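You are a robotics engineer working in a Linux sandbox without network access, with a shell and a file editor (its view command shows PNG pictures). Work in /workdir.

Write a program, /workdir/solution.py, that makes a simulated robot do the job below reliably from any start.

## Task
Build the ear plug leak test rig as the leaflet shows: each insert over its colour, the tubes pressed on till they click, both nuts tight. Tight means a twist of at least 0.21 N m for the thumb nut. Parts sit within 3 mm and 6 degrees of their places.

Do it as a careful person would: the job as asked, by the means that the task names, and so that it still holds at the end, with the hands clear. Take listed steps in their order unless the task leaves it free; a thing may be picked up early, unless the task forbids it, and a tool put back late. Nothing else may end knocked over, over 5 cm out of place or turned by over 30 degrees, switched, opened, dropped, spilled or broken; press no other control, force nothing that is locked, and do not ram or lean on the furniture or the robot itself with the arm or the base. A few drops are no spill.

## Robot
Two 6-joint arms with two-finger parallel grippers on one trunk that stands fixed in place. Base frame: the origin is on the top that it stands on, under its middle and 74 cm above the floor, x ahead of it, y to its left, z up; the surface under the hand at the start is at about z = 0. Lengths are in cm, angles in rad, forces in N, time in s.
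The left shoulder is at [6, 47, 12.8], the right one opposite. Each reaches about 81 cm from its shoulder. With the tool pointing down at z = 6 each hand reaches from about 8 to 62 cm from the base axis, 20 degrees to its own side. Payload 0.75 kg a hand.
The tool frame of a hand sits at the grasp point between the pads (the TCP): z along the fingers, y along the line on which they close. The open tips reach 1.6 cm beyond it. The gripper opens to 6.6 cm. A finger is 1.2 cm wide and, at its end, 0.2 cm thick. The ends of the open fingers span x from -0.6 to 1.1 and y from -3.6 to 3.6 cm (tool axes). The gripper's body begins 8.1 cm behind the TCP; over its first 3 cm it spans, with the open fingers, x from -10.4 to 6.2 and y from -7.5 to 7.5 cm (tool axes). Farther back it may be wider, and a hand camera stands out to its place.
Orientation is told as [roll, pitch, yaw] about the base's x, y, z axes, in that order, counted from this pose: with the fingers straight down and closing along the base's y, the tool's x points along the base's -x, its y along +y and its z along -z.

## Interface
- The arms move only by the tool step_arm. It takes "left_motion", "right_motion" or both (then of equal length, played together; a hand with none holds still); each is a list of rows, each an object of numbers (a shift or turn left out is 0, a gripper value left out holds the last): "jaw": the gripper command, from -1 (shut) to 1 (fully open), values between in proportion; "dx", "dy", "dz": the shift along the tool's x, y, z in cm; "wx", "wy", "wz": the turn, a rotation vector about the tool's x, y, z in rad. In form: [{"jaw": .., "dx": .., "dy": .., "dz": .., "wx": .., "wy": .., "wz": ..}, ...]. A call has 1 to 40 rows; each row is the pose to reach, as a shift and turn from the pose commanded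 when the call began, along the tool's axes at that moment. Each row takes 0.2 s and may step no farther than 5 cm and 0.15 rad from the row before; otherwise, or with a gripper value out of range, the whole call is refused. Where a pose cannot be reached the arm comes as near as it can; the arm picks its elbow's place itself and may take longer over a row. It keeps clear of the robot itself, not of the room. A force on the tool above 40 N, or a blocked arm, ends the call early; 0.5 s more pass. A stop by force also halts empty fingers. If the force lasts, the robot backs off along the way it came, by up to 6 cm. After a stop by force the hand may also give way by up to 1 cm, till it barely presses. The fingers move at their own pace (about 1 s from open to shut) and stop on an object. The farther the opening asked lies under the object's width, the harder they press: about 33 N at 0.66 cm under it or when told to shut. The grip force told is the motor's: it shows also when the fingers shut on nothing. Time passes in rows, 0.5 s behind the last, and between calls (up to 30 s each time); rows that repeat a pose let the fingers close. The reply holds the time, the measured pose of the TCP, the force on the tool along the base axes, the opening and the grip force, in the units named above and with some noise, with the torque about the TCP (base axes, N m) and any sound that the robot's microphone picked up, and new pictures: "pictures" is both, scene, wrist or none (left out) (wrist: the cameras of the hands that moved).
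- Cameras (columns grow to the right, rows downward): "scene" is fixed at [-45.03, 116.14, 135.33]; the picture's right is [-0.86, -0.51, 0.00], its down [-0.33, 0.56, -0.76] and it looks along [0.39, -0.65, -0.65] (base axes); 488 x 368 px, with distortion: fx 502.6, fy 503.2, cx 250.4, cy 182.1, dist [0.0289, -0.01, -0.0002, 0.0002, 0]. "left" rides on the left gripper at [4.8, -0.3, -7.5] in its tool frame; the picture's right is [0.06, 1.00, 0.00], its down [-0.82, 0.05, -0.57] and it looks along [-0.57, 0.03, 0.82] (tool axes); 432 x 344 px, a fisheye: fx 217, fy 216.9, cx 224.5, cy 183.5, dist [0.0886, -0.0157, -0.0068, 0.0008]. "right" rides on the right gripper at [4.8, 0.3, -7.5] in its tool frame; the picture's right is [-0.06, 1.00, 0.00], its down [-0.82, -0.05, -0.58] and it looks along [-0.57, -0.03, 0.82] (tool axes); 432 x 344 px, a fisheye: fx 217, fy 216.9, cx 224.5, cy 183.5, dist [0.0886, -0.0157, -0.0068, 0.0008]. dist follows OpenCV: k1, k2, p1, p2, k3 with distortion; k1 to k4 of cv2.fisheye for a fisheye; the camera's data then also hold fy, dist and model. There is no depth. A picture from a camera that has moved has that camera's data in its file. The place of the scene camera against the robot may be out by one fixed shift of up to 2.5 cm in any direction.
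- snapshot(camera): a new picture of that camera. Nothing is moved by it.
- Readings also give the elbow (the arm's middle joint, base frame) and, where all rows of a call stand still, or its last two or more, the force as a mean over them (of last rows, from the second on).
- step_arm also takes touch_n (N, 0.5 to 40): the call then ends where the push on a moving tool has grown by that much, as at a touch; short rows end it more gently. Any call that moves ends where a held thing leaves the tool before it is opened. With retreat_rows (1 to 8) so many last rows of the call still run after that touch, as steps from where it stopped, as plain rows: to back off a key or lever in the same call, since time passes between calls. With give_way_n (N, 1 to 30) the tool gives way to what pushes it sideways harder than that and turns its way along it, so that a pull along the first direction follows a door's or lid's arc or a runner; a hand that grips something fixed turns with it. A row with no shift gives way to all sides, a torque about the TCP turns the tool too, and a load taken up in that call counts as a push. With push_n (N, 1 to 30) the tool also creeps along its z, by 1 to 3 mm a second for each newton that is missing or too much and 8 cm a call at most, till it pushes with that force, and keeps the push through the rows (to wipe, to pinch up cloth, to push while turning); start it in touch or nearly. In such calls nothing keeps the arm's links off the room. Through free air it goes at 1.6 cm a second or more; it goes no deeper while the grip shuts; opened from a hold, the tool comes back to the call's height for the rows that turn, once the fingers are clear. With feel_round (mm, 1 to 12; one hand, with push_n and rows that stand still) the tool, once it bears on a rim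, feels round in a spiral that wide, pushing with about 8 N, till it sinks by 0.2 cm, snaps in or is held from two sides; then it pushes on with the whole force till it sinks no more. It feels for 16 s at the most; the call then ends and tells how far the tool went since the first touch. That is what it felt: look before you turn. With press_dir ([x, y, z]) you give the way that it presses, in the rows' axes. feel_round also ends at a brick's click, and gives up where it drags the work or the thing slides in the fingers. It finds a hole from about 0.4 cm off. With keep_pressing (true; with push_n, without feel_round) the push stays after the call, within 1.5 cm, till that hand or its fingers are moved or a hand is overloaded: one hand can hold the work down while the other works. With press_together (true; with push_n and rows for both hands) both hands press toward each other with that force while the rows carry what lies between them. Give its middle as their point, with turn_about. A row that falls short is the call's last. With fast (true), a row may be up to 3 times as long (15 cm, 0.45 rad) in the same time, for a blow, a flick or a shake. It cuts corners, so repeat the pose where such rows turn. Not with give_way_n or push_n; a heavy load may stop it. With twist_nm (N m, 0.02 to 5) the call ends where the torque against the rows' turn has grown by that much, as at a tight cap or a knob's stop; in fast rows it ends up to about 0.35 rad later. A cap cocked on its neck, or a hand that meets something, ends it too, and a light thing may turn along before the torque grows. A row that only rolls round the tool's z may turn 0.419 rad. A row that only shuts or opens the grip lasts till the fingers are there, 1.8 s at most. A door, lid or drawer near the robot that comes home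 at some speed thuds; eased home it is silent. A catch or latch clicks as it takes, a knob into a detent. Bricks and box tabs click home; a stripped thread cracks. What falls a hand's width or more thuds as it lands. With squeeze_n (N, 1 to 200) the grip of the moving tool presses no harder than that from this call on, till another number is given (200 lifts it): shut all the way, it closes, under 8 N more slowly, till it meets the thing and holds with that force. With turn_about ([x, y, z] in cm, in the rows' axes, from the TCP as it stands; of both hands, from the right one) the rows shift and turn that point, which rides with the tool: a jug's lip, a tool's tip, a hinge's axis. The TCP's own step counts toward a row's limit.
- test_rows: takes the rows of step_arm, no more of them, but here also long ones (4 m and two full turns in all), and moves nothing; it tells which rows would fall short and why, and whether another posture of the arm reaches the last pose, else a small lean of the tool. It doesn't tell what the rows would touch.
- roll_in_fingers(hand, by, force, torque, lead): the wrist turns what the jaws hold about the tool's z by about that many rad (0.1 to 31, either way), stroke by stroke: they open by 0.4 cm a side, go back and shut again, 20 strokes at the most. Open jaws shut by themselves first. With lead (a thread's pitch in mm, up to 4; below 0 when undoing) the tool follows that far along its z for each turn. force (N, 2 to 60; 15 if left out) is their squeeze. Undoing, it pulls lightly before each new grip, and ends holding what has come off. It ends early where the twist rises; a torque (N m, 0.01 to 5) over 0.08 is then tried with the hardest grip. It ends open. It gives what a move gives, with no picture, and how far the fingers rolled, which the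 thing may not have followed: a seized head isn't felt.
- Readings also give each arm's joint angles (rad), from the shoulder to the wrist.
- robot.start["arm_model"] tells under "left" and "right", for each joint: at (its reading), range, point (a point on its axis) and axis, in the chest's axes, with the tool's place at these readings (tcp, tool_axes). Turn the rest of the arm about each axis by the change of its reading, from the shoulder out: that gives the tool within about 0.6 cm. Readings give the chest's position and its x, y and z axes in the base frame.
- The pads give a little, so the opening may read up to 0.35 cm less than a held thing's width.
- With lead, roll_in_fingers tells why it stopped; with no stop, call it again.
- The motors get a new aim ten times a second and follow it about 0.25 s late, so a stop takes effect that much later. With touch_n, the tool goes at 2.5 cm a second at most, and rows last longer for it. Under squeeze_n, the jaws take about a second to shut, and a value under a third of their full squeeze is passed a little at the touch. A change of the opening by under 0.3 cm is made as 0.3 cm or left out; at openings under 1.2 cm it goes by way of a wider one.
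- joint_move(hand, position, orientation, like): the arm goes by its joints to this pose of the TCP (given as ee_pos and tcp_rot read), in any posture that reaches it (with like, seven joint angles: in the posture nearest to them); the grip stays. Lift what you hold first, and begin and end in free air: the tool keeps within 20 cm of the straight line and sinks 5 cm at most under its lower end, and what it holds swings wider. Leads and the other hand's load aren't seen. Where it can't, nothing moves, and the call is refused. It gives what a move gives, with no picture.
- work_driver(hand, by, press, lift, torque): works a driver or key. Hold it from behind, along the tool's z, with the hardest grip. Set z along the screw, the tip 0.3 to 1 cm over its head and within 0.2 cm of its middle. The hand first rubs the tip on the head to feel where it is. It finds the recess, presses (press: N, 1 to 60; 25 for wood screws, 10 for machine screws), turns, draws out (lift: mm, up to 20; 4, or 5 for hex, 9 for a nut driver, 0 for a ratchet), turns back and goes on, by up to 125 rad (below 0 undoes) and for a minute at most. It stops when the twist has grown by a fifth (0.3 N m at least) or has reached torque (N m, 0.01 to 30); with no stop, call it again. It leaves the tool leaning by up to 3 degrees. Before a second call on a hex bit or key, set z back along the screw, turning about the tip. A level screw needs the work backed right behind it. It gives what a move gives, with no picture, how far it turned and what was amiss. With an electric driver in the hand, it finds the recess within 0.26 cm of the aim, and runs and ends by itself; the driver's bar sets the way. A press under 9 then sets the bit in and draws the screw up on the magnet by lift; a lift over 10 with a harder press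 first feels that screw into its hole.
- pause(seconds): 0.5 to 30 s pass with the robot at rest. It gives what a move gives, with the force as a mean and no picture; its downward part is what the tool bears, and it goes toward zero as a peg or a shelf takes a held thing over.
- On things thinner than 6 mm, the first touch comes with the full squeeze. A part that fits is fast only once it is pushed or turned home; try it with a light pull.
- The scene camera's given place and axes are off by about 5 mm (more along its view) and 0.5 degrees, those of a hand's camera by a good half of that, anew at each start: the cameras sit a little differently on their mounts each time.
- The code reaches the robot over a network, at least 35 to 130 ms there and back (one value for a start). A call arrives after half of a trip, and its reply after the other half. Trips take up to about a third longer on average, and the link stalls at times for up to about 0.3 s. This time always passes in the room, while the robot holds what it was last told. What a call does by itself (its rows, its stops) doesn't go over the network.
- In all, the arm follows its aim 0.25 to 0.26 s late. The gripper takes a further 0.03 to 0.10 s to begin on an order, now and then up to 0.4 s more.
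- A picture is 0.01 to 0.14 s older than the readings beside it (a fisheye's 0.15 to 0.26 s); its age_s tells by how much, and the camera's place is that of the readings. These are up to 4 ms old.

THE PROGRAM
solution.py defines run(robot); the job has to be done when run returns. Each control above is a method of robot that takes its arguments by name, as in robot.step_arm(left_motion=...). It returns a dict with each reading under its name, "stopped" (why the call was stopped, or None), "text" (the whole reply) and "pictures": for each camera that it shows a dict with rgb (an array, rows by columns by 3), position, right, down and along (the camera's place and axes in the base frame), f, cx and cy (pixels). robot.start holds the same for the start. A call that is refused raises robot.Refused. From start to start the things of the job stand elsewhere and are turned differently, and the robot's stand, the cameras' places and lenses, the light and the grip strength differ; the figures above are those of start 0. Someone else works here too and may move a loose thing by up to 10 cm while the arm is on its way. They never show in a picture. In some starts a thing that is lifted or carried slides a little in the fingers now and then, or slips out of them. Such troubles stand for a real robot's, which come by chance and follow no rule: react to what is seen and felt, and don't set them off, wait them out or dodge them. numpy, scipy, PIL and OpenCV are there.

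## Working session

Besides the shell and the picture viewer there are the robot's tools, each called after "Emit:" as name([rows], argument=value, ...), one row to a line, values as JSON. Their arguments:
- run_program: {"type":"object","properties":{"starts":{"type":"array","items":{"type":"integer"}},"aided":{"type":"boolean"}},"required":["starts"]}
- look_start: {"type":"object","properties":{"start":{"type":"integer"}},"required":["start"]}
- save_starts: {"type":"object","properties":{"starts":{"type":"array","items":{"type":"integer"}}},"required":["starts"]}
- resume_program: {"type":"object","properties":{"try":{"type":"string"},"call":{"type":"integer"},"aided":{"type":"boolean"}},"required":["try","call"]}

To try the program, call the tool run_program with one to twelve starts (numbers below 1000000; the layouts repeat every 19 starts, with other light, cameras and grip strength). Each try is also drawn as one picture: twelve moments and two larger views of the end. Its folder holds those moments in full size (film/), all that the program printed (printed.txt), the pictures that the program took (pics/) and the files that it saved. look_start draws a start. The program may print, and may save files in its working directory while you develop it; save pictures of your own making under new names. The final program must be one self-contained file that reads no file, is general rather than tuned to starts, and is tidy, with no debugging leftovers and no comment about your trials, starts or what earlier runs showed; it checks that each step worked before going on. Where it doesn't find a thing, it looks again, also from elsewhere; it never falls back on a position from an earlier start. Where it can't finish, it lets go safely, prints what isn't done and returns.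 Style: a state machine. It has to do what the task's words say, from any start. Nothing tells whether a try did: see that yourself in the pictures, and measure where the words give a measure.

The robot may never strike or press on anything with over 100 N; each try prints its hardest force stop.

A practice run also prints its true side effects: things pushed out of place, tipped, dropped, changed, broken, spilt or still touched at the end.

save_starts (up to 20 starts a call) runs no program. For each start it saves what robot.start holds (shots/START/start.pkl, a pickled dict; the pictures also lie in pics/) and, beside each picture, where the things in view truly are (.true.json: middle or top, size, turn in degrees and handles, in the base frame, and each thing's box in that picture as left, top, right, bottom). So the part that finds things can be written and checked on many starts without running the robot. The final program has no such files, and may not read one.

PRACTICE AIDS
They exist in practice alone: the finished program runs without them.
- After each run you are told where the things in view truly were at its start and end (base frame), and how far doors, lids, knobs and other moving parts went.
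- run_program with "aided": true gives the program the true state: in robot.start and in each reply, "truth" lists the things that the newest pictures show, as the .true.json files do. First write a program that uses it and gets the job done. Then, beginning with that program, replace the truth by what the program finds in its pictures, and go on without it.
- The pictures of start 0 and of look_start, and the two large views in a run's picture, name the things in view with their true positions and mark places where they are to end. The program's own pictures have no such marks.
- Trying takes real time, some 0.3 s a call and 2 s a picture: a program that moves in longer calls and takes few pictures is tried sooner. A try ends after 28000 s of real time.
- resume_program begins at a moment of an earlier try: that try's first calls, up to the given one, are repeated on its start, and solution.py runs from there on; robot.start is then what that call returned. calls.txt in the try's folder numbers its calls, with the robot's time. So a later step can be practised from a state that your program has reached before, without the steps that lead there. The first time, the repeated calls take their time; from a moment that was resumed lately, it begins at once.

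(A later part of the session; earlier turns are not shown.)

```bash
cd /workdir && sed -n 1,380p src/80_builder.py
```

```text
# ------------------------------------------------------------------------------------ the job

@dataclass(eq=False)
class Step:
    """One part's way into the rig."""
    verb: str
    kind: str
    tone: str
    seat: np.ndarray  # its pose on the base
    ledges: tuple     # the heights above that at which it may catch on a rim
    torque: float = 0  # for a nut that is on its post already: how tight it is to be made, in N m

    def __str__(self):
        name = f"{self.tone} insert" if self.kind == "insert" else self.kind
        return f"{self.verb} the {name} at x = {self.seat[0, 3]:.1f}"


# Torques as the wrist reads them: the aim for a nut, and the least that will do. The wrist's own friction is
# 0.03 N m of that, and a nut resists undoing with about four fifths of the rest.
TIGHT, JUST_TIGHT = 0.39, 0.32
INSERTS = [Step("fit", "insert", colour, shift(x=x, z=5.6), (1.0,)) for colour, x in LABELS.items()]
TUBES = [Step("fit", "tube", "grey", shift(x=x, z=8.0), (0.9,)) for x in LABELS.values()]
STEPS = [Step("fit", "tray", "grey", shift(z=BASE_TOP), (0.6,)),
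         Step("fit", "deck", "grey", shift(z=5.6), (POST_TOP - 5.6, THREAD_END - 5.6)),
         *INSERTS,
         # A jolt may throw a bare insert out of its hole, so each is checked again before its tube goes on.
         *(step for insert, tube in zip(INSERTS, TUBES) for step in (replace(insert, verb="check"), tube)),
         Step("fit", "bar", "grey", shift(z=15.8), (POST_TOP - 15.8, THREAD_END - 15.8)),
         *(Step("fit", "nut", "brass", shift(x=x, z=NUT_START), (POST_TOP - NUT_START,)) for x in POSTS),
         *(Step("tighten", "nut", "brass", shift(x=x, z=NUT_END), (), torque)
           for x, torque in zip(POSTS[::-1] * 2, (0.11, TIGHT, TIGHT)))]
PLATES = ("deck", "bar")
FEET = {kind: np.array([[-x, 0, 0], [x, 0, 0]]) for kind, x in (("tray", 7.8), ("deck", POSTS[1]), ("bar", POSTS[1]))}
PECKS = np.vstack([np.zeros((2, 3)), ring(0.09, 5), np.zeros(3), ring(0.19, 8)])[:, :2]
# Tool poses of the left arm from which its camera sees the table: position, yaw, pitch.
SURVEY = [((36, 32, 27), 0.0, -0.15), ((18, 28, 27), -0.2, -0.3), ((17, 9, 27), -0.5, -0.15), ((22, 7, 27), 0.1, 0.35),
          ((31, 9, 27), -0.3, 0.0), ((31, 13, 26), -1.5, 0.3), ((39, 17, 27), -2.2, 0.2), ((44, 20, 28), -0.7, 0.1)]
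PARKING = ((30, 44, 28), 0.0, 0.0)
SEARCH_TARGETS = np.array([(x, y, 0) for x in (4, 22, 40) for y in (-36, -12, 12, 36)])
STROKE = 5.0       # of the wrist, on a nut
POST_REACH = 50.0  # from a shoulder: how far out an upright hand works on a nut with ease
TOWS = np.vstack([np.zeros(3)] + [ring(radius, 16) for radius in (1.2, 2.4, 3.6)])
MAX_SETBACKS = 10  # for one step


def mirrored(arm, position, yaw, pitch):
    return pointing_down(np.multiply(position, (1, arm.side, 1)), yaw * arm.side, pitch)


class Builder:
    """The state machine. Each state is a method that gives the next state."""

    def __init__(self, robot):
        self.link = Link(robot)
        self.arms = [Arm(name, self.link) for name in ("left", "right")]
        self.arm = self.arms[0]                   # the arm at work; the other one is parked
        self.world = World(self.arms)
        self.todo, self.setbacks = list(STEPS), 0
        self.chosen = []                          # the arms and grips that this step has tried
        self.space = Space([])
        self.table_colour = self.view = None
        self.part = self.pick = self.drop = None  # the part at hand, and where it is taken and left
        self.spot = None                          # its place on the table, if it goes there first
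        self.grip = self.pinch = None             # the tool in the held part's frame: last seen, and as taken
        self.grip_seen, self.grip_tries = False, 0
        self.aside = np.zeros(2)                  # from the seat as reckoned to the seat as last seen

    def run(self):
        state = self.survey
        while state:
            try:
                state = state()
            except Setback as setback:
                state = self.after(setback)
        print("Not done: " + "; ".join(map(str, self.todo)) if self.todo else "The rig is built.")

    def after(self, setback):
        print(f"Setback{f' ({self.step})' if self.todo else ''}: {setback}")
        self.setbacks += 1
        if self.setbacks <= MAX_SETBACKS:
            return self.recover
        return {1: self.give_up, 2: self.give_up, 3: self.set_down_here}.get(self.setbacks - MAX_SETBACKS)

    @property
    def step(self):
        return self.todo[0]

    def load(self):
        return None if self.grip is None else apply(inv(self.grip), self.part.shape.skin)

    def holding(self):
        return abs(self.arm.opening - WIDTH[self.part.kind] + 0.15) < 0.45

    def place(self):
        return shift(*self.aside) @ self.world.base.pose @ self.step.seat if self.spot is None else self.spot

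    def goal(self):
        """The tool's pose with the part in its next place."""
        return self.place() @ self.drop.symmetry @ self.grip

    # -- moving

    def travel(self, goal):
        self.arm.glide(self.space.route(self.arm, self.arm.joints, goal, self.arm.opening, self.load()))

    def park(self):
        goal = self.arm.joints_for(mirrored(self.arm, *PARKING))
        if abs(self.arm.joints - goal).max() > 0.15:
            self.travel(goal)

    def engage(self, arm):
        if arm is not self.arm:
            self.park()
            self.arm = arm

    def withdraw(self):
        """Straight up into free air."""
        arm = self.arm
        arm.anchor()
        height = self.space.headroom(arm, FULL_OPENING if self.grip is None else arm.opening, self.load())
        if height:
            arm.straight(shift(z=height) @ arm.tool(arm.joints), 0.4)

    # -- looking

    def take_view(self):
        self.view = View(self.arm, self.arm.rest(5, picture=True))
        if self.table_colour is not None:
            self.view.classify(self.table_colour)
        return self.view

    def look(self):
        """Takes a picture, measures what the hand holds and checks the table. Gives the things it showed."""
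        view, world = self.take_view(), self.world
        if self.grip is not None:
            self.measure_grip(view)
        shown = world.update(view)
        if world.base in shown and self.todo:
            self.aside = ((world.base_as_seen(view) - world.base.pose) @ self.step.seat)[:2, 3]
        return shown

    def look_at(self, target, rank, lowest=22.0):
        """Looks at a point from the easiest side, or from another one for a higher rank."""
        arms = self.arms if self.grip is None else [self.arm]
        options = [(cost + (arm is not self.arm), arm, joints) for arm in arms
                   for cost, joints in self.space.lookouts(arm, target, self.load(), lowest)]
        if not options:
            return []
        _, arm, joints = sorted(options, key=lambda option: option[0])[2 * rank % len(options)]
        self.engage(arm)
        self.travel(joints)
        if self.grip is None:
            arm.set_opening(FULL_OPENING, 4)
        return self.look()

    def measure_grip(self, view):
        """Fits the held part as it was pinched, or farther afield where that shows clearly better: it may slide."""
        to_camera, held = inv(view.arm.mount()), inv(self.pinch)
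        centred = shift(held[0, 3], 0, held[2, 3]) @ turn(y=np.arctan2(held[0, 2], held[2, 2]))
        blockers = [(body.shape, inv(view.camera()) @ body.pose) for body in self.world.bodies]

        def fit_near(swing, slack, doubt):
            guess = shift(z=1.0) @ turn(y=swing) @ shift(z=-1.0) @ centred
            return Fitter(view.between_fingers(), self.part.shape, self.part.tone, to_camera @ guess,
                          to_camera @ shift(z=1.0), (0.01, slack, 0.01, doubt, 0.05, doubt), blockers).run()

        tight, loose = (0.01, 0.02) if self.part.kind == "nut" else (0.02, 0.1)
        fit, slid = fit_near(0, tight, 0.05), False
        for enough, swings, slack, doubt in ((0.85, [0], loose, 0.3), (0.6, spread(-0.8, 0.8, 0.2), 0.1, 0.7)):
            if fit.matched < enough or not fit.plausible():
                other = max((fit_near(swing, slack, doubt) for swing in swings), key=Fit.merit)
                if other.beats(fit):
                    fit, slid = other, True
        self.grip_seen = fit.plausible()
        if self.grip_seen:
            self.grip = inv(view.arm.mount() @ fit.pose)
            if slid or norm((self.grip - self.pinch)[:3, 3]) > 3:
                self.pinch = self.grip
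        view.loads = [(self.part.shape, to_camera @ inv(self.grip))]

    def insist_on_grip(self):
        if not (self.grip_seen and self.holding()):
            raise Setback("the part does not show in the hand")

    def vantage(self, near):
        """Joints close to the pose from which the camera sees much of the base past the load."""
        arm, options = self.arm, []
        for radius, lift in itertools.product((0, 5, 10, 15), (0, 4)):
            for offset in ring(radius, 8 if radius else 1):
                joints = arm.joints_for(shift(*offset + (0, 0, lift)) @ near)
                if joints is not None and self.space.clearance(arm, joints, arm.opening, self.load()) >= FREE_AIR:
                    fitter = self.world.fitter(self.view, self.world.base, camera=arm.tool(joints) @ arm.mount())
                    options.append((min(len(fitter.edges(fitter.guess).points), 220) - 4 * (radius + lift), joints))
        return max(options, key=lambda option: option[0], default=(0, self.drop.top))[1]

    # -- states: finding things

    def survey(self):
        """Sweeps both cameras over the table; from other angles after a setback."""
        views, veer = [], 0.35 * np.sin(2 * self.setbacks)
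        for arm in self.arms:
            x, y, _ = arm.tool(arm.joints)[:3, 3]
            if abs(y) < 20:
                arm.glide(arm.path([pointing_down((x - 2, y + 3 * arm.side, 26))]))
            arm.glide(arm.path([mirrored(arm, *PARKING)]), jaw=1)
        for self.arm in self.arms:
            for position, yaw, pitch in SURVEY:
                self.arm.glide(self.arm.path([mirrored(self.arm, position, yaw + veer, pitch)]))
                views.append(self.take_view())
            self.arm.glide(self.arm.path([mirrored(self.arm, *PARKING)]))
        self.table_colour = np.median(np.vstack([view.colour[:140][view.clear[:140]][::7] for view in views]), axis=0)
        for view in views:
            view.classify(self.table_colour)
        self.world.find_base(views)
        if self.world.base is None:
            raise Setback("the base is nowhere to be seen")
        self.world.resight(views)
        self.world.detect(views, self.world.unfound)
        for arm in self.arms:
            arm.mount_doubt = 8
        for view in views:
            view.clear = view.clear_of_fingers()
        self.world.resight(views)
        return self.plan

    def missing(self):
        """The parts that are not found, the one that is needed now first."""
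        parts = [item for item in self.world.unfound if item[0] in WIDTH]
        return sorted(parts, key=lambda item: item != (self.step.kind, self.step.tone))

    def search(self):
        """Looks for a missing part: where it was last, from several sides, and then all over the table."""
        world, wanted, views = self.world, self.missing()[0], [self.view]
        self.space = Space(world.bodies)
        last = world.last_seen.get(wanted, world.base.centre) * (1, 1, 0)
        targets = [(last, rank + self.setbacks) for rank in range(3)]
        targets += [(target, 0) for target in sorted(SEARCH_TARGETS, key=lambda target: norm(target - last))]
        for target, rank in targets:
            self.look_at(target, rank)
            views.append(self.view)
            for part in world.detect(views[-3:], [wanted], fallen=True):
                if self.inspect(part):
                    return self.plan
                views.clear()
        raise Setback(f"the {wanted[1]} {wanted[0]} is nowhere to be seen")

    def inspect(self, part):
        """Looks closely from three sides at what seems to be the part. Gives it as it lies, or None."""
        views, self.space = [], Space(self.world.bodies)
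        self.world.bodies.remove(part)
        self.world.unfound.append((part.kind, part.tone))
        for rank in range(3):
            self.look_at(part.centre, rank, lowest=16.0 if part.kind in TIPPED else 22.0)
            views.append(self.view)
        return self.world.recognise(views, Body(part.kind, part.tone, part.pose, fallen=True))

    def find_rig(self):
        """Looks for the base from several sides, with the part in the hand."""
        for rank in range(5):
            self.world.refind_base(self.view)
            self.space = Space(self.world.bodies)
            if self.world.base in self.look_at(self.world.base.centre, rank):
                return self.arrive
        raise Setback("the base is nowhere to be seen")

    # -- states: bringing a part to its place

    def step_for(self, part):
        return next(step for step in self.todo if (step.kind, step.tone) == (part.kind, part.tone))

    def space_without(self, part, steps=()):
        """The room round a part, once these steps are done."""
        to_come = [Body(step.kind, step.tone, self.world.base.pose @ step.seat) for step in steps]
        return Space([body for body in self.world.bodies if body is not part] + to_come)

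    def picks(self, space, part):
        return space.stations(self.arms, part.kind, part.pose, LIFT, GRIPS[part.kind])

    def drops(self, space, step, grips=None):
        """The stations at the step's seat. A nut needs an upright hand, whose camera looks down on the post."""
        grips = [(cost, grip) for cost, grip in grips or GRIPS[step.kind] if step.kind != "nut" or grip[2, 2] < -0.9]
        return space.stations(self.arms, step.kind, self.world.base.pose @ step.seat, step.ledges[0] + 1.0, grips)

    def plan(self):
        """Decides what is to be done next for the step at hand."""
        if not self.todo:
            return self.finish
        if self.grip is not None:
            return self.reroute
        if seated := self.world.seated(self.step.kind, self.step.seat):
            self.part = seated
            return self.tighten if self.step.torque else self.check
        if self.missing() and (self.setbacks < 2 or not self.world.loose(self.step.kind, self.step.tone)):
            return self.search
        return self.look_ahead if self.step.kind in ("deck", "tube", "bar") and self.setbacks < 2 else self.choose

    def look_ahead(self):
        """Moves a part that is needed later to a free spot, if the growing rig would put it out of reach."""
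        for part in self.world.bodies:
            if part.kind in WIDTH and part.seat is None and norm((part.centre - self.world.base.centre)[:2]) < 25:
                step = self.step_for(part)
                later = self.space_without(part, self.todo[:self.todo.index(step)])
                if step is not self.step and not later.reaches(self.arms, part):
                    self.part, self.space = part, self.space_without(part)
                    if len(self.chosen) < 4 and (picks := self.picks(self.space, part)):
                        self.pick, self.drop, self.spot = later.relay(part.kind, picks, self.drops(later, step))
                        return self.approach
        return self.choose

    def choose(self):
        """Chooses a part, an arm and a grip; and a spot on the way, if no one grip serves both ends."""
        plans = []
        for part in self.world.loose(self.step.kind, self.step.tone):
            space = self.space_without(part)
            picks, drops = self.picks(space, part), self.drops(space, self.step)
            for key in picks:
                picks[key].cost += 2 * self.chosen.count(key) * (self.setbacks > 1)
            plans.append((space.direct(picks, drops), part, space, picks, drops))
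        (_, self.pick, self.drop), self.part, self.space, picks, drops = min(plans, key=lambda plan: (plan[0][0], not plan[3]))
        self.spot = None
        if not drops or len(self.chosen) > 2 * MAX_SETBACKS:
            raise Setback("no grip brings the part to its place")
        if not picks:
            return self.dislodge
        if self.pick is None:
            self.pick, self.drop, self.spot = self.space.relay(self.step.kind, picks, drops)
        return self.approach

    def dislodge(self):
        """Pushes a part that no grip reaches with the fingertips; it is then looked for anew."""
        part, others, self.space = self.part, self.space, Space(self.world.bodies)
        if not (push := others.shove(self.arms, part, self.space)):
            self.world.lose(part)
            raise Setback("the part lies out of reach")
        arm, top, start, way = push
        self.chosen.append((arm, None))
        self.engage(arm)
        self.arm.set_opening(POKER)
        self.travel(top)
        arm.straight(start, 0.5)
        part.pose, self.space = shift(*way) @ part.pose, others
        self.world.lose(part)
        for share in (1, 0.8):
            arm.straight(shift(*share * way) @ start, 0.25)
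        return self.recover

    def reroute(self):
        """Finds a way on for the part as it now sits in the hand: to the rig, or to the table for a fresh grip."""
        self.space, self.spot, step = Space(self.world.bodies), None, self.step_for(self.part)
        self.grip_tries += 1
        self.drop = self.drops(self.space, step, [(0, self.grip)]).get((self.arm, id(self.grip)))
        if self.drop is None or step is not self.step or not (self.grip_seen and self.holding()) or self.grip_tries > 1:
            self.choose_spot(self.drops(self.space, step))
        return self.carry

    def choose_spot(self, drops):
        held = {(self.arm, id(self.grip)): Station(self.arm, self.grip, np.eye(4), 0, self.arm.joints, 0)}
        _, self.drop, self.spot = self.space.relay(self.part.kind, held, drops)

    def approach(self):
        self.chosen.append((self.pick.arm, id(self.pick.grip)))
        self.engage(self.pick.arm)
        before = self.part.pose
        self.travel(self.pick.top)
        self.arm.set_opening(FULL_OPENING, 3)
        shown = self.look()
        if self.part in self.world.bodies and self.part not in shown:
            self.world.lose(self.part)
        if self.part not in shown or norm(untwist(inv(before) @ self.part.pose)[3:]) > 0.6:
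            raise Setback("the part is not where it was")
        return self.grasp

    def grasp(self):
        arm, tool, opening = self.arm, self.pick.tool(self.part.pose), open_for(self.part.kind)
        arm.straight(shift(z=self.pick.height) @ tool, 1.0, jaw=jaw_for(opening))
        for height in (3.0, 1.0, 0.35, 0.0):
            arm.straight(shift(z=height) @ tool, 0.5)
        arm.set_opening(0, 8)
        if not self.holding():
            arm.set_opening(opening)
```

```bash
cd /workdir && sed -n 381,740p src/80_builder.py
```

```text
            self.world.lose(self.part)
            raise Setback("the fingers did not close on the part")
        self.world.remove(self.part)
        self.grip = self.pinch = inv(self.part.pose @ self.pick.symmetry) @ arm.tool(arm.joints)
        self.grip_tries, self.link.clicked = 0, False
        aside = self.space.way_out(apply(self.part.pose, self.part.shape.skin))
        if aside.any():
            arm.straight(shift(*aside[:2], 0.4) @ tool, 0.3)
        arm.straight(shift(*aside[:2], self.pick.height) @ tool, 1.0)
        self.look()
        self.insist_on_grip()
        return self.carry

    def carry(self):
        if self.spot is None:
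            self.travel(self.vantage(self.arm.tool(self.drop.top)))
            if self.world.base not in self.look():
                return self.find_rig
        return self.arrive

    def arrive(self):
        arm = self.arm
        for arrived in (False, True):
            slid = untwist(inv(self.drop.grip) @ self.grip)
            if norm(slid[:3]) > 0.12 or norm(slid[3:]) > 0.8 or norm((arm.tool(self.drop.top) - self.goal())[:2, 3]) > 1.5:
                raise Setback("the part has slid in the fingers, or its place has moved")
            if not arrived:
                joints = arm.joints_for(shift(z=self.drop.height) @ self.goal(), margin=0)
                self.travel(self.drop.top if joints is None else joints)
                self.look()
        return self.seat

    def misses(self, offset=(0, 0)):
        """From where each foot of the held part is to stand to where it is."""
        feet = apply(inv(self.grip), FEET.get(self.part.kind, np.zeros((1, 3))))
        return apply(self.arm.tool(self.arm.joints), feet) - apply(shift(*offset) @ self.goal(), feet)

    def height(self):
        return self.misses()[:, 2].mean()

    def move_to(self, height, step=0.2, **options):
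        self.arm.straight(shift(z=height) @ self.goal(), step, **options)

    def hover(self, height, offset=(0, 0)):
        for _ in range(6):
            self.arm.nudge(shift(*offset, height) @ self.goal())
            if norm((self.misses(offset) - (0, 0, height)) * (1, 1, 0.4)).max() < 0.05:
                break

    def peck(self, ledge, attempt):
        """Comes straight down on a rim from just above it; a little to the side on later attempts."""
        offset = PECKS[attempt]
        self.hover(ledge + 0.2, offset)
        for depth in (-0.05, 0.1, 0.3, 0.45)[:3 if self.part.kind in PLATES else 4]:
            self.arm.nudge(shift(*offset, ledge - depth) @ self.goal(), learn=depth < 0.2)

    def ease_on(self, ledge, attempt):
        """The same as a peck, but in one slow move, which does not jolt the loose inserts."""
        if attempt:
            self.move_to(ledge + 0.5)
        self.hover(ledge + 0.4, PECKS[attempt])
        for depth in (0.45, 0.75):
            self.arm.straight(shift(*PECKS[attempt], ledge - depth) @ self.goal(), 0.1, learn=False)
            if not ledge - 0.25 < self.height() < ledge - 0.03:  # clearly in, or clearly caught
                break

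    def tip_in(self, ledge, attempt):
        """Dips one side of a plate's holes past the step on the posts, slides up to them and levels it."""
        side, along, place = (-1) ** attempt, (0, 0.06, -0.06)[attempt // 2 % 3], self.place()
        for roll, across, depth in ((0.035, -0.08, -0.2), (0.035, -0.08, 0.15), (0.03, 0.12, 0.25), (0, 0.05, 0.35)):
            pose = place @ shift(along, side * across, ledge - depth) @ turn(x=side * roll) @ inv(place) @ self.goal()
            self.arm.straight(pose, 0.1 if across < 0 else 0.03, learn=depth < 0)

    def feel_past(self, ledge, way):
        """Lowers the part past a rim that may catch it."""
        self.move_to(ledge + 0.6, 0.6)
        for attempt in range(len(PECKS)):
            way(ledge, attempt)
            self.look()
            self.insist_on_grip()
            if self.misses()[:, 2].max() < ledge - (0.11 if self.part.kind in PLATES else 0.22):
                return
        raise Setback("the part does not go in")

    def lower(self):
        """Takes the part down to its place or the table; a plate that tilts and jams is measured and levelled."""
        for _ in range(3):
            for height in spread(0, max(self.height(), 0.01), 1.0)[-2::-1]:
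                self.move_to(max(height, 0.05), learn=height > 0)
                if self.height() > height + 0.4:
                    break
            else:
                return
            if self.spot is not None:
                return
            self.look()
            self.move_to(self.height() + 0.3)
        raise Setback("the part is blocked")

    def seat(self):
        if self.spot is None:
            self.insist_on_grip()
            ways = [self.ease_on] if self.part.kind in ("insert", "tube") else [self.peck, self.tip_in]
            for ledge, way in zip(self.step.ledges, ways):
                self.feel_past(ledge, way)
        self.lower()
        return self.tow if self.spot is None and self.step.kind == "deck" else self.release

    def overreach(self, base_pose):
        posts = apply(base_pose, FEET["deck"])[:, :2]
        return max(min(norm(arm.root()[:2, 3] - post) for arm in self.arms) - POST_REACH for post in posts)

    def tow(self):
        """Finds the rig a place a little nearer, if an upright hand could not reach over both posts otherwise."""
        world, base = self.world, self.world.base
        others = Space([body for body in world.bodies if body is not base and body.seat is None])
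        for way in sorted(TOWS, key=lambda way: 3 * max(self.overreach(shift(*way) @ base.pose), 0) + norm(way)):
            if not way.any():
                break
            swept = apply(base.pose, base.shape.skin) + np.outer((0.3, 0.6, 1), way)[:, None]
            if others.gap(swept).min() > 0.5 and others.station(self.arm, "deck", shift(*way) @ self.place(), self.grip,
                                                                self.drop.symmetry, self.drop.height):
                world.forget(base)
                world.move_rig(shift(*way) @ base.pose)
                return self.drag
        return self.release

    def drag(self):
        """Takes the deck, and the rig with it, to the new place. The arm gives way, so it is aimed past that."""
        beyond = np.zeros(2)
        for _ in range(3):
            self.arm.straight(shift(*beyond, 0.05) @ self.goal(), 0.15, learn=False)
            miss = self.misses()[:, :2].mean(0)
            if norm(miss) < 0.4:
                break
            beyond = np.clip(beyond - miss, -2, 2)
        return self.release

    def note_left(self):
        """The part is out of the hand, and taken to be in its next place."""
        part = self.part
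        part.pose, part.fallen, self.grip = self.place() @ self.drop.symmetry, False, None
        part.seat = self.step.seat @ self.drop.symmetry if self.spot is None else None
        self.world.bodies.append(part)

    def release(self):
        goal = self.goal()
        self.arm.let_go(WIDTH[self.part.kind])
        self.note_left()
        self.arm.straight(shift(z=self.drop.height) @ goal, 0.8)
        self.arm.set_opening(open_for(self.part.kind), 2)
        self.look()
        return self.plan

    def fit_part(self):
        """The pose of the part on the rig in the newest picture, or None: as reckoned, unless another shows better."""
        fit = self.world.fitter(self.view, self.part, 0.1).run()
        if fit.matched < 0.85:
            other = self.world.fitter(self.view, self.part, 0.7, 0.07).run()
            fit = other if other.beats(fit) else fit
        return self.view.camera() @ fit.pose if fit.plausible() else None

    def check(self):
        """Looks whether the part stands in its place; from other sides too before it is taken up again."""
        part, self.space, elsewhere = self.part, Space(self.world.bodies), None
        for rank in range(5):
            if rank:
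                self.look_at(part.centre, rank - 1)
            pose = self.fit_part()
            if pose is not None and part.is_near(pose):
                return {"tube": self.press, "nut": self.run_down}.get(part.kind, self.advance)
            elsewhere = elsewhere if pose is None else pose
        part.seat = None
        if elsewhere is None:
            self.world.lose(part)
        else:
            part.pose, part.fallen = elsewhere, True
        raise Setback("the part is not in its place")

    def advance(self):
        if self.todo.pop(0).kind in PLATES:
            self.world.join(self.part)
        self.setbacks, self.chosen = 0, []
        return self.plan

    # -- states: making parts fast

    def take_station(self, grips, rise):
        """Brings the better arm over the part that stands on the rig."""
        part, self.space = self.part, Space(self.world.bodies)
        stations = self.space_without(part).stations(self.arms, part.kind, part.pose, rise, grips, carried=False).values()
        if not stations:
            raise Setback("no arm reaches the part on the rig")
        self.pick = min(stations, key=lambda station: station.cost + 0.3 * (station.arm is not self.arm))
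        self.engage(self.pick.arm)
        self.travel(self.pick.top)

    def sight_part(self):
        """Looks at the part on the rig; gives the way from its middle as reckoned to its middle as seen."""
        self.look()
        pose = self.fit_part()
        return np.zeros(3) if pose is None else apply(pose, self.part.shape.skin.mean(0)) - self.part.centre

    def press(self):
        """Sets both fingertips on the tube's rim and pushes, harder and harder, till it clicks."""
        if self.link.clicked:
            return self.advance
        self.take_station(ON_RIM, 3.0)
        arm, tool = self.arm, shift(*self.sight_part()[:2]) @ self.pick.tool(self.part.pose)
        arm.set_opening(2.55)
        arm.straight(shift(z=1.0) @ tool, 0.5)
        for height in (0.5, 0.3, 0.3):
            arm.nudge(shift(z=height) @ tool)
        force = 0
        while force < 60 and not self.link.clicked and arm.tool(arm.joints)[2, 3] > tool[2, 3] - 0.8:
            arm.push(tool, force, force := force + 3)
        while force > 0:
            arm.push(tool, force, force := max(force - 6, 0))
        arm.nudge(shift(z=0.3) @ arm.tool(arm.joints))
        arm.straight(shift(z=self.pick.height) @ tool, 0.8)
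        if not self.link.clicked:
            raise Setback("the tube does not click")
        self.part.seat = shift(z=-0.2) @ self.part.seat
        arm.set_opening(FULL_OPENING, 3)
        self.look()
        return self.advance

    def sink_nut(self, way):
        self.part.seat = shift(z=-way) @ self.part.seat
        self.world.move_rig(self.world.base.pose)

    def regrip_nut(self, squeeze):
        """Opens, winds the wrist back, centres and shuts on the nut; tells how much higher than reckoned it shows."""
        arm = self.arm
        arm.set_opening(open_for("nut"), 3)
        arm.spin(-arm.spun - STROKE / 2, 0.4)
        aside = self.sight_part()
        middle, tool = self.part.pose[:3, 3] + (*aside[:2], self.pick.grip[2, 3]), arm.tool(arm.joints)
        tool = pointing_down(middle, np.arctan2(-tool[1, 0], -tool[0, 0]))
        if norm(middle - arm.tool(arm.joints)[:3, 3]) > 0.5:
            arm.straight(tool, 0.3)
        for _ in range(5):
            if norm((middle - arm.tool(arm.joints)[:3, 3]) * (1, 1, 0.5)) > 0.05:
                arm.nudge(tool)
        arm.aim = arm.joints
        arm.set_opening(0, 6, squeeze)
        if not self.holding():
            self.leave_nut()
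            raise Setback("the fingers did not close on the nut")
        return aside[2]

    def turn_nut(self, angle, speed):
        self.sink_nut(LEAD * angle)
        self.arm.spin(angle, speed)

    def leave_nut(self):
        self.arm.let_go(WIDTH["nut"])
        self.withdraw()

    def run_down(self):
        """Spins the nut down to just above the bar: one nut that pressed on it alone would tip it."""
        self.take_station(ON_NUT, 2.5)
        lags = [0, 0]
        for _ in range(16):
            left = (self.part.seat[2, 3] - NUT_END - 0.04) / LEAD
            if left < 1:
                self.leave_nut()
                return self.advance
            lags.append(self.regrip_nut(12))
            if min(lags[-3:]) > 0.25:
                self.sink_nut(-0.2)
                lags.append(0)
            self.turn_nut(min(left, STROKE), 0.3)
        self.leave_nut()
        raise Setback("the nut does not go down its thread")

    def tighten(self):
        """Turns the nut on in small steps till two readings in a row show the torque; regrips where the pads slip."""
        self.take_station(ON_NUT, 2.5)
        arm, wanted = self.arm, self.step.torque
        for _ in range(6):
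            self.regrip_nut(200)
            torques, start = [0, 0], arm.tool(arm.joints)[:3, 3]
            while arm.spun < STROKE / 2:
                self.turn_nut(0.07 if torques[-1] < 0.25 else 0.04, 0.04)
                torques.append(arm.torque)
                if min(torques[-2:]) > wanted:
                    self.leave_nut()
                    return self.advance
                if arm.opening < 2.68 or norm(arm.tool(arm.joints)[:3, 3] - start) > 0.35:
                    wanted = min(wanted, max(wanted - 0.025, JUST_TIGHT))
                    break
        self.leave_nut()
        raise Setback("the nut does not get tight")

    # -- states: trouble and the end

    def get_clear(self):
        """Notes it if the hand has lost its part, and takes the hand into free air."""
        arm = self.arm
        arm.anchor()
        if self.grip is not None and arm.opening < 1.2:
            if self.spot is None and norm(self.misses()[:, :2]).max() < 0.4:
                self.note_left()
            else:
                self.part.pose, self.grip = arm.tool(arm.joints) @ inv(self.grip), None
                self.world.lose(self.part)
        if self.grip is None and arm.squeezing:
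            arm.let_go(WIDTH[self.part.kind])
        self.withdraw()

    def recover(self):
        """Gets the hand clear and takes stock."""
        if self.world.base is None:
            return self.survey
        self.get_clear()
        if self.grip is None:
            self.arm.set_opening(FULL_OPENING)
        self.look()
        return self.plan

    def give_up(self):
        """Sets down on the table what the hand still holds."""
        self.get_clear()
        if self.grip is not None:
            self.space = Space(self.world.bodies)
            self.choose_spot({})
            self.travel(self.drop.top)
            self.lower()
            self.release()
        return self.finish

    def set_down_here(self):
        """The last resort: sinks straight down till the part bears on something, and lets go."""
        arm = self.arm
        arm.anchor()
        if self.grip is not None:
            tool = arm.tool(arm.joints)
            points = apply(tool, self.load())
            depth = next(depth for depth in np.arange(0, 60, 0.1)
                         if points[:, 2].min() < depth or self.space.gap(points - (0, 0, depth)).min() < 0)
            self.grip = None
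            try:
                arm.straight(shift(z=-depth) @ tool, 0.3)
            finally:
                arm.let_go(WIDTH[self.part.kind])
            self.withdraw()

    def finish(self):
        self.park()


def run(robot):
    Builder(robot).run()
```

```bash
cd /workdir && cat dev/x14.py; echo ------; cat dev/x15.py; echo -----; cat dev/dbg.py; echo ----; cat dev/e3.py; echo ---; cat dev/q25.py; echo; cat dev/ed.py; grep -n "class Fit\b" -A45 src/40_vision.py
```

```text
def run(robot):
    t=robot.start['time'];_,run,n,stop=min((abs(t-a),r,n,s) for a,r,n,s in ((459,113,167,'insert'),(1764,112,590,'bar'),(1663,113,755,'none')))
    b,st=Debug.resume(robot,'/workdir/runs/072_start%d/state%03d.pkl'%(run,n))
    if n==167: st=b.tow
    if n==590: st=b.recover
    if n==755: st=b.plan
    drive(b,st,lambda b,st:bool(b.todo) and b.step.kind==stop,quiet=False if n==167 else True)
------
SHARE={'tray':0.5,'deck':0.5,'insert':0.12,'tube':0.1,'bar':0.7,'nut':0.6}
def run(robot):
    b=Debug(robot);rng=np.random.default_rng(int(abs(sum(robot.start['left_force'])*1000+robot.start['right_ee_pos'][0]*7919+robot.start['pictures']['scene']['rgb'].sum()%9973)))
    b.todo=[s for s in STEPS if s.verb!='tighten'];victims={s for s in b.todo if s.verb=='fit' and rng.random()<SHARE[s.kind]};_send=Arm.send
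    Debug.run_down=Builder.advance
    def send(arm,commands,jaw=None,picture=False,**o):
        if b.grip is not None and b.spot is None and b.todo and b.step in victims and len(commands)>=6 and jaw is None and norm((arm.nominal_tool(commands[0])-arm.nominal_tool(commands[-1]))[:3,3])>1.5:
            P=np.array([apply(inv(b.world.base.pose),(arm.tool(c)@inv(b.grip))[:3,3]) for c in commands]);m=5 if b.part.kind in FEET else 1.5
            ok=np.flatnonzero((abs(P[:,0])<11.8+m)&(abs(P[:,1])<5+m)&(P[:,2]>b.step.seat[2,3]+1.5));ok=ok[ok>2]
            if len(ok) and rng.random()<0.6:
                k=rng.choice(ok)+1;victims.remove(b.step)
                _send(arm,commands[:k]);p=(arm.tool(arm.joints)@inv(b.grip))[:3,3]
                _send(arm,[commands[k-1]]*4,jaw=1);_send(arm,[commands[k-1]]*7,jaw=-1);arm.lose_track()
                raise Setback('DROP over rig at %s'%(apply(inv(b.world.base.pose),p).round(0)))
        return _send(arm,commands,jaw,picture,**o)
    Arm.send=send
    drive(b,b.survey,quiet=True,stop=lambda b,st:time.time()-b.t0>4200)
-----
def rd(a,name): return np.array(a.link.readings[f"{a.name}_{name}"])
Arm.read=rd
def overlay(b,view,name,extra=(),k=2):
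    o=cv2.resize(view.lens['rgb'][...,::-1],None,fx=k,fy=k,interpolation=cv2.INTER_CUBIC);C=inv(view.camera())
    items=[(x.shape,C@x.pose,(0,0,255)) for x in b.world.bodies]+[(s,p,(255,0,255)) for s,p in list(view.loads)+list(extra)]
    for i,(s,p,col) in enumerate(items):
        f=Fitter(view,s,'grey',p,p,np.ones(6),[(a,c) for j,(a,c,_) in enumerate(items) if j!=i])
        for u in f.edges(p).pixels: cv2.circle(o,tuple((((u+.5)*k-.5)*16).astype(int)),10,col,-1,cv2.LINE_AA,4)
    cv2.putText(o,name,(4,16),0,0.6,(0,255,255),1);cv2.imwrite(name+'.jpg',o)
_call=Link.call
def call(l,name,**k):
    r=_call(l,name,**k)
    if r['stopped'] or extra(r): print('   #%d %s'%(l.robot.n(),name),r['stopped'] or '',*extra(r))
    return r
Link.call=call
_straight=Arm.straight
def straight(a,pose,step,**k):
    _straight(a,pose,step,**k);M=a.tool(a.joints)
    if Debug.verbose: print('   #%d z %.2f err'%(a.link.robot.n(),pose[2,3]),((M-pose)[:3,3]*10).round(1),'F',a.read('force'),'w',a.opening)
Arm.straight=straight
_push=Arm.push
def push(a,pose,f0,f):
    c=a.link.clicked;_push(a,pose,f0,f)
    if Debug.pushes or c!=a.link.clicked: print('   push',f,((a.tool(a.joints)-pose)[:3,3]*10).round(1),a.read('force'),a.opening)
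Arm.push=push
_turn=Builder.turn_nut
def turn_nut(b,angle,speed):
    _turn(b,angle,speed);print('%.2f'%b.arm.torque,end=' ')
Builder.turn_nut=turn_nut
def register():
    m=types.ModuleType(__name__);m.__dict__.update(globals());sys.modules[__name__]=m
class Debug(Builder):
    verbose=False;pushes=False
    def __init__(s,robot):
        s.spy=Spy(robot);super().__init__(s.spy);s.t0=time.time()
    def n(s): return s.spy.n()
    def dump(s,state):
        register();keep=(s.spy,s.space,s.view);s.spy=s.link.robot=s.space=None
        if keep[2] is not None: s.view=copy.copy(s.view);s.view.slopes=s.view.colour=s.view.ridges=None
        try: pickle.dump((s,state,keep[0].n()),open('state%03d.pkl'%keep[0].n(),'wb'))
        finally: s.spy,s.space,s.view=keep;s.link.robot=s.spy
    @staticmethod
    def resume(robot,path):
        register();s,state,n=pickle.load(open(path,'rb'));s.spy=s.link.robot=Spy(robot);s.spy.first=n;s.t0=time.time()
        fresh=Builder(s.spy)
        if 'arm' not in s.__dict__: s.arm=s.pick.arm
        for k,v in fresh.__dict__.items(): s.__dict__.setdefault(k,v)
        for k,v in fresh.world.__dict__.items(): s.world.__dict__.setdefault(k,v)
        s.world.base.shape.pitch=0
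        for x in s.world.bodies+s.world.retired+[s.part]:
            if x is not None and x.kind!="base": x.shape=SHAPES[x.kind]
        key=lambda x:(x.verb,x.kind,x.tone,round(x.seat[0,3],1));keys=[key(x) for x in STEPS];s.todo=[STEPS[keys.index(key(x))] if x.verb!='tighten' else STEPS[k-len(s.todo)] for k,x in enumerate(s.todo)]
        s.space=Space([x for x in s.world.bodies if x is not s.part])
        if s.view is not None:
            v=s.view;w=View(v.arm,{**s.link.readings,'pictures':{v.arm.name:v.lens}});v.arm.mounts.pop();v.slopes,v.colour=w.slopes,w.colour;v.classify(s.table_colour)
        return s,getattr(s,state)
    def look(s):
        g=s.grip;P=s.world.base.pose if s.world.base else None;old=list(s.world.bodies)
        try: shown=super().look()
        finally: overlay(s,s.view,'v%03d'%s.n())
        d=untwist(inv(P)@s.world.base.pose)
        gd=None if g is None else untwist(g@inv(s.grip))*np.r_[[57.3]*3,[10]*3]
        print('   #%d look'%s.n(),''.join('B' if x.kind=='base' else x.kind[0] for x in shown),*(['base d %.1f %.1f %.1f'%(d[3]*10,d[4]*10,np.degrees(d[2]))] if norm(d[3:])>0.03 else []),*(['grip d',gd.round(1)] if g is not None and abs(gd).max()>0.8 else []),*(['UNSEEN'] if g is not None and not s.grip_seen else []),*(['miss',(s.misses()*[10,10,1]).round(2).tolist(),'Fz',s.arm.read('force')[2]] if g is not None and s.drop and norm(s.misses()[0,:2])<1 else []),*['GONE '+x.kind for x in old if x not in s.world.bodies])
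        return shown
def drive(b,state,stop=lambda b,st:False,quiet=False):
    out=sys.stdout;notes=[]
    if quiet: sys.stdout=open('log.txt','w',buffering=1)
    try:
        while state:
            b.dump(state.__name__)
            if stop(b,state): break
            print('#%d t%.0f/%.0f %s %s'%(b.n(),b.link.readings['time'],time.time()-b.t0,state.__name__,b.step if b.todo else ''),flush=True)
            st=state
            try: state=state()
            except Setback as e: notes.append('#%d %s %s: %s'%(b.n(),st.__name__,b.step.kind if b.todo else '',str(e)[:70]));print('SETBACK',end=' ');state=b.after(e);continue
            if state==b.approach or st==b.reroute: print('   ',b.drop.arm.name,b.part.centre,'cost %.1f %.1f'%(b.pick.cost,b.drop.cost),'tilt %.0f'%np.degrees(np.arctan2(-b.drop.grip[0,2],-b.drop.grip[2,2])),'h',b.pick.height,b.drop.height,'' if b.spot is None else b.spot[:2,3])
            if st==b.survey: print('   unfound',b.world.unfound)
    except Exception: print(traceback.format_exc()[-1200:]);notes.append(traceback.format_exc()[-500:])
    finally:
        b.spy.save();sys.stdout=out
        if quiet: print('left',len(b.todo),'real %.0f s'%(time.time()-b.t0));print('\n'.join([x for k,x in enumerate(notes) if k==0 or x.split(' ',1)[1]!=notes[k-1].split(' ',1)[1]][:14]))
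def tilt_of(p): return np.degrees(np.arccos(np.clip(p[2,2],-1,1)))
_recognise=World.recognise
def recognise(w,views,guess,**kw):
    T=[];_s=w.sight
    def sight(v,body,*a): T.append(body);return _s(v,body,*a)
    w.sight=sight
    try: r=_recognise(w,views,guess,**kw)
    finally: del w.sight
    if guess.fallen:
        e={}
        for t in T: k=int(round(tilt_of(t.pose)));e[k]=max(e.get(k,0),int(t.evidence()))
        print('   recognise',guess.kind,guess.centre,e,None if r is None else (r.centre,'tilt %.0f'%tilt_of(r.pose),len(r.sightings)))
    return r
World.recognise=recognise
----
def run(robot):
    b=Debug(robot);drive(b,b.survey,quiet=True)
---
exec(open('/workdir/dev/q7.py').read())
run='078_start146';T=[]
LE=[turn(z=a)@shift(z=1.6)@turn(y=0.4)@shift(z=-1.0) for a in np.arange(8)*np.pi/4]
for n in (274,277,280,283):
    b=state(run,271);v=viewof(b,run,n);b.view=v;b.arm=v.arm;b.world.update(v)
    p=b.world.seated('insert',b.step.seat);b.part=p;t=time.time()
    F=b.world.fitter(v,p,0.3,0.12)
    f=max((F.moved_to(F.guess@l).run() for l in LE),key=Fit.merit);P=v.camera()@f.pose
    print(n,desc(f),P[:3,2].round(2),(apply(P,(0,0,1.0))-apply(p.pose,(0,0,1.0))).round(2),time.time()-t)
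    c=v.project(apply(inv(v.camera()),p.centre)).astype(int);im=draw(v,[(p.shape,f.pose)],k=4);im=np.pad(im,((200,200),(200,200),(0,0)));T.append(im[c[1]*4:c[1]*4+400,c[0]*4:c[0]*4+400])
cv2.imwrite('dev/m.png',np.hstack(T))

def sub(f,a,b,n=1):
    f=__import__('glob').glob('/workdir/src/%s*.py'%f)[0] if str(f).isdigit() else f
    s=open(f).read();assert s.count(a)>=1,(f,a);assert n==0 or s.count(a)==1,('many',a);open(f,'w').write(s.replace(a,b))
112:class Fit:
113-    """A thing's pose in a camera's frame, with what the edges say about it (twists in the thing's frame)."""
114-    pose: np.ndarray
115-    information: np.ndarray = None
116-    target: np.ndarray = None
117-    count: int = 0       # edge points in sight
118-    matched: float = 0   # the share of them that lies on an edge
119-    weakest: float = 0   # that share for the edges of the worst direction or end
120-    coloured: float = 0  # the share of the surface in sight that has the thing's colour
121-    whole: bool = False  # both ends are in sight
122-
123-    def plausible(self):
124-        """Enough for a thing that is expected just there."""
125-        return self.count >= 20 and self.matched > 0.45 and self.weakest > 0.33
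126-
127-    def good(self):
128-        crisp = self.count >= 45 and self.matched > 0.72 and self.weakest > 0.5
129-        return self.plausible() and self.matched > 0.55 and (self.coloured > 0.5 or crisp)
130-
131-    def sure(self):
132-        """Enough to move the whole rig by."""
133-        return self.good() and self.count > 80 and self.matched > 0.7
134-
135-    def beats(self, other):
136-        return self.good() and (self.matched > other.matched + 0.1 or not other.plausible())
137-
138-    def merit(self):
139-        return self.count * self.matched * self.good()
140-
141-
142-class Fitter:
143-    """Fits one shape to one view, near a guess. All poses are in the camera's frame."""
144-
145-    EDGE_SIGMA = 0.7
146-
147-    def __init__(self, view, shape, tone, guess, axes, sigma, blockers=()):
148-        self.view, self.shape, self.tone, self.guess, self.blockers = view, shape, tone, guess, blockers
149-        self.stiffness = adjoint(inv(axes) @ guess) / np.asarray(sigma)[:, None]
150-
151-    def moved_to(self, guess):
152-        other = copy.copy(self)
153-        other.guess, other.stiffness = guess, self.stiffness @ adjoint(inv(self.guess) @ guess)
154-        return other
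155-
156-    def in_sight(self, points):
157-        seen = (points[:, 2] > 0.5) & self.view.pick(self.view.clear, self.view.project(points))
```

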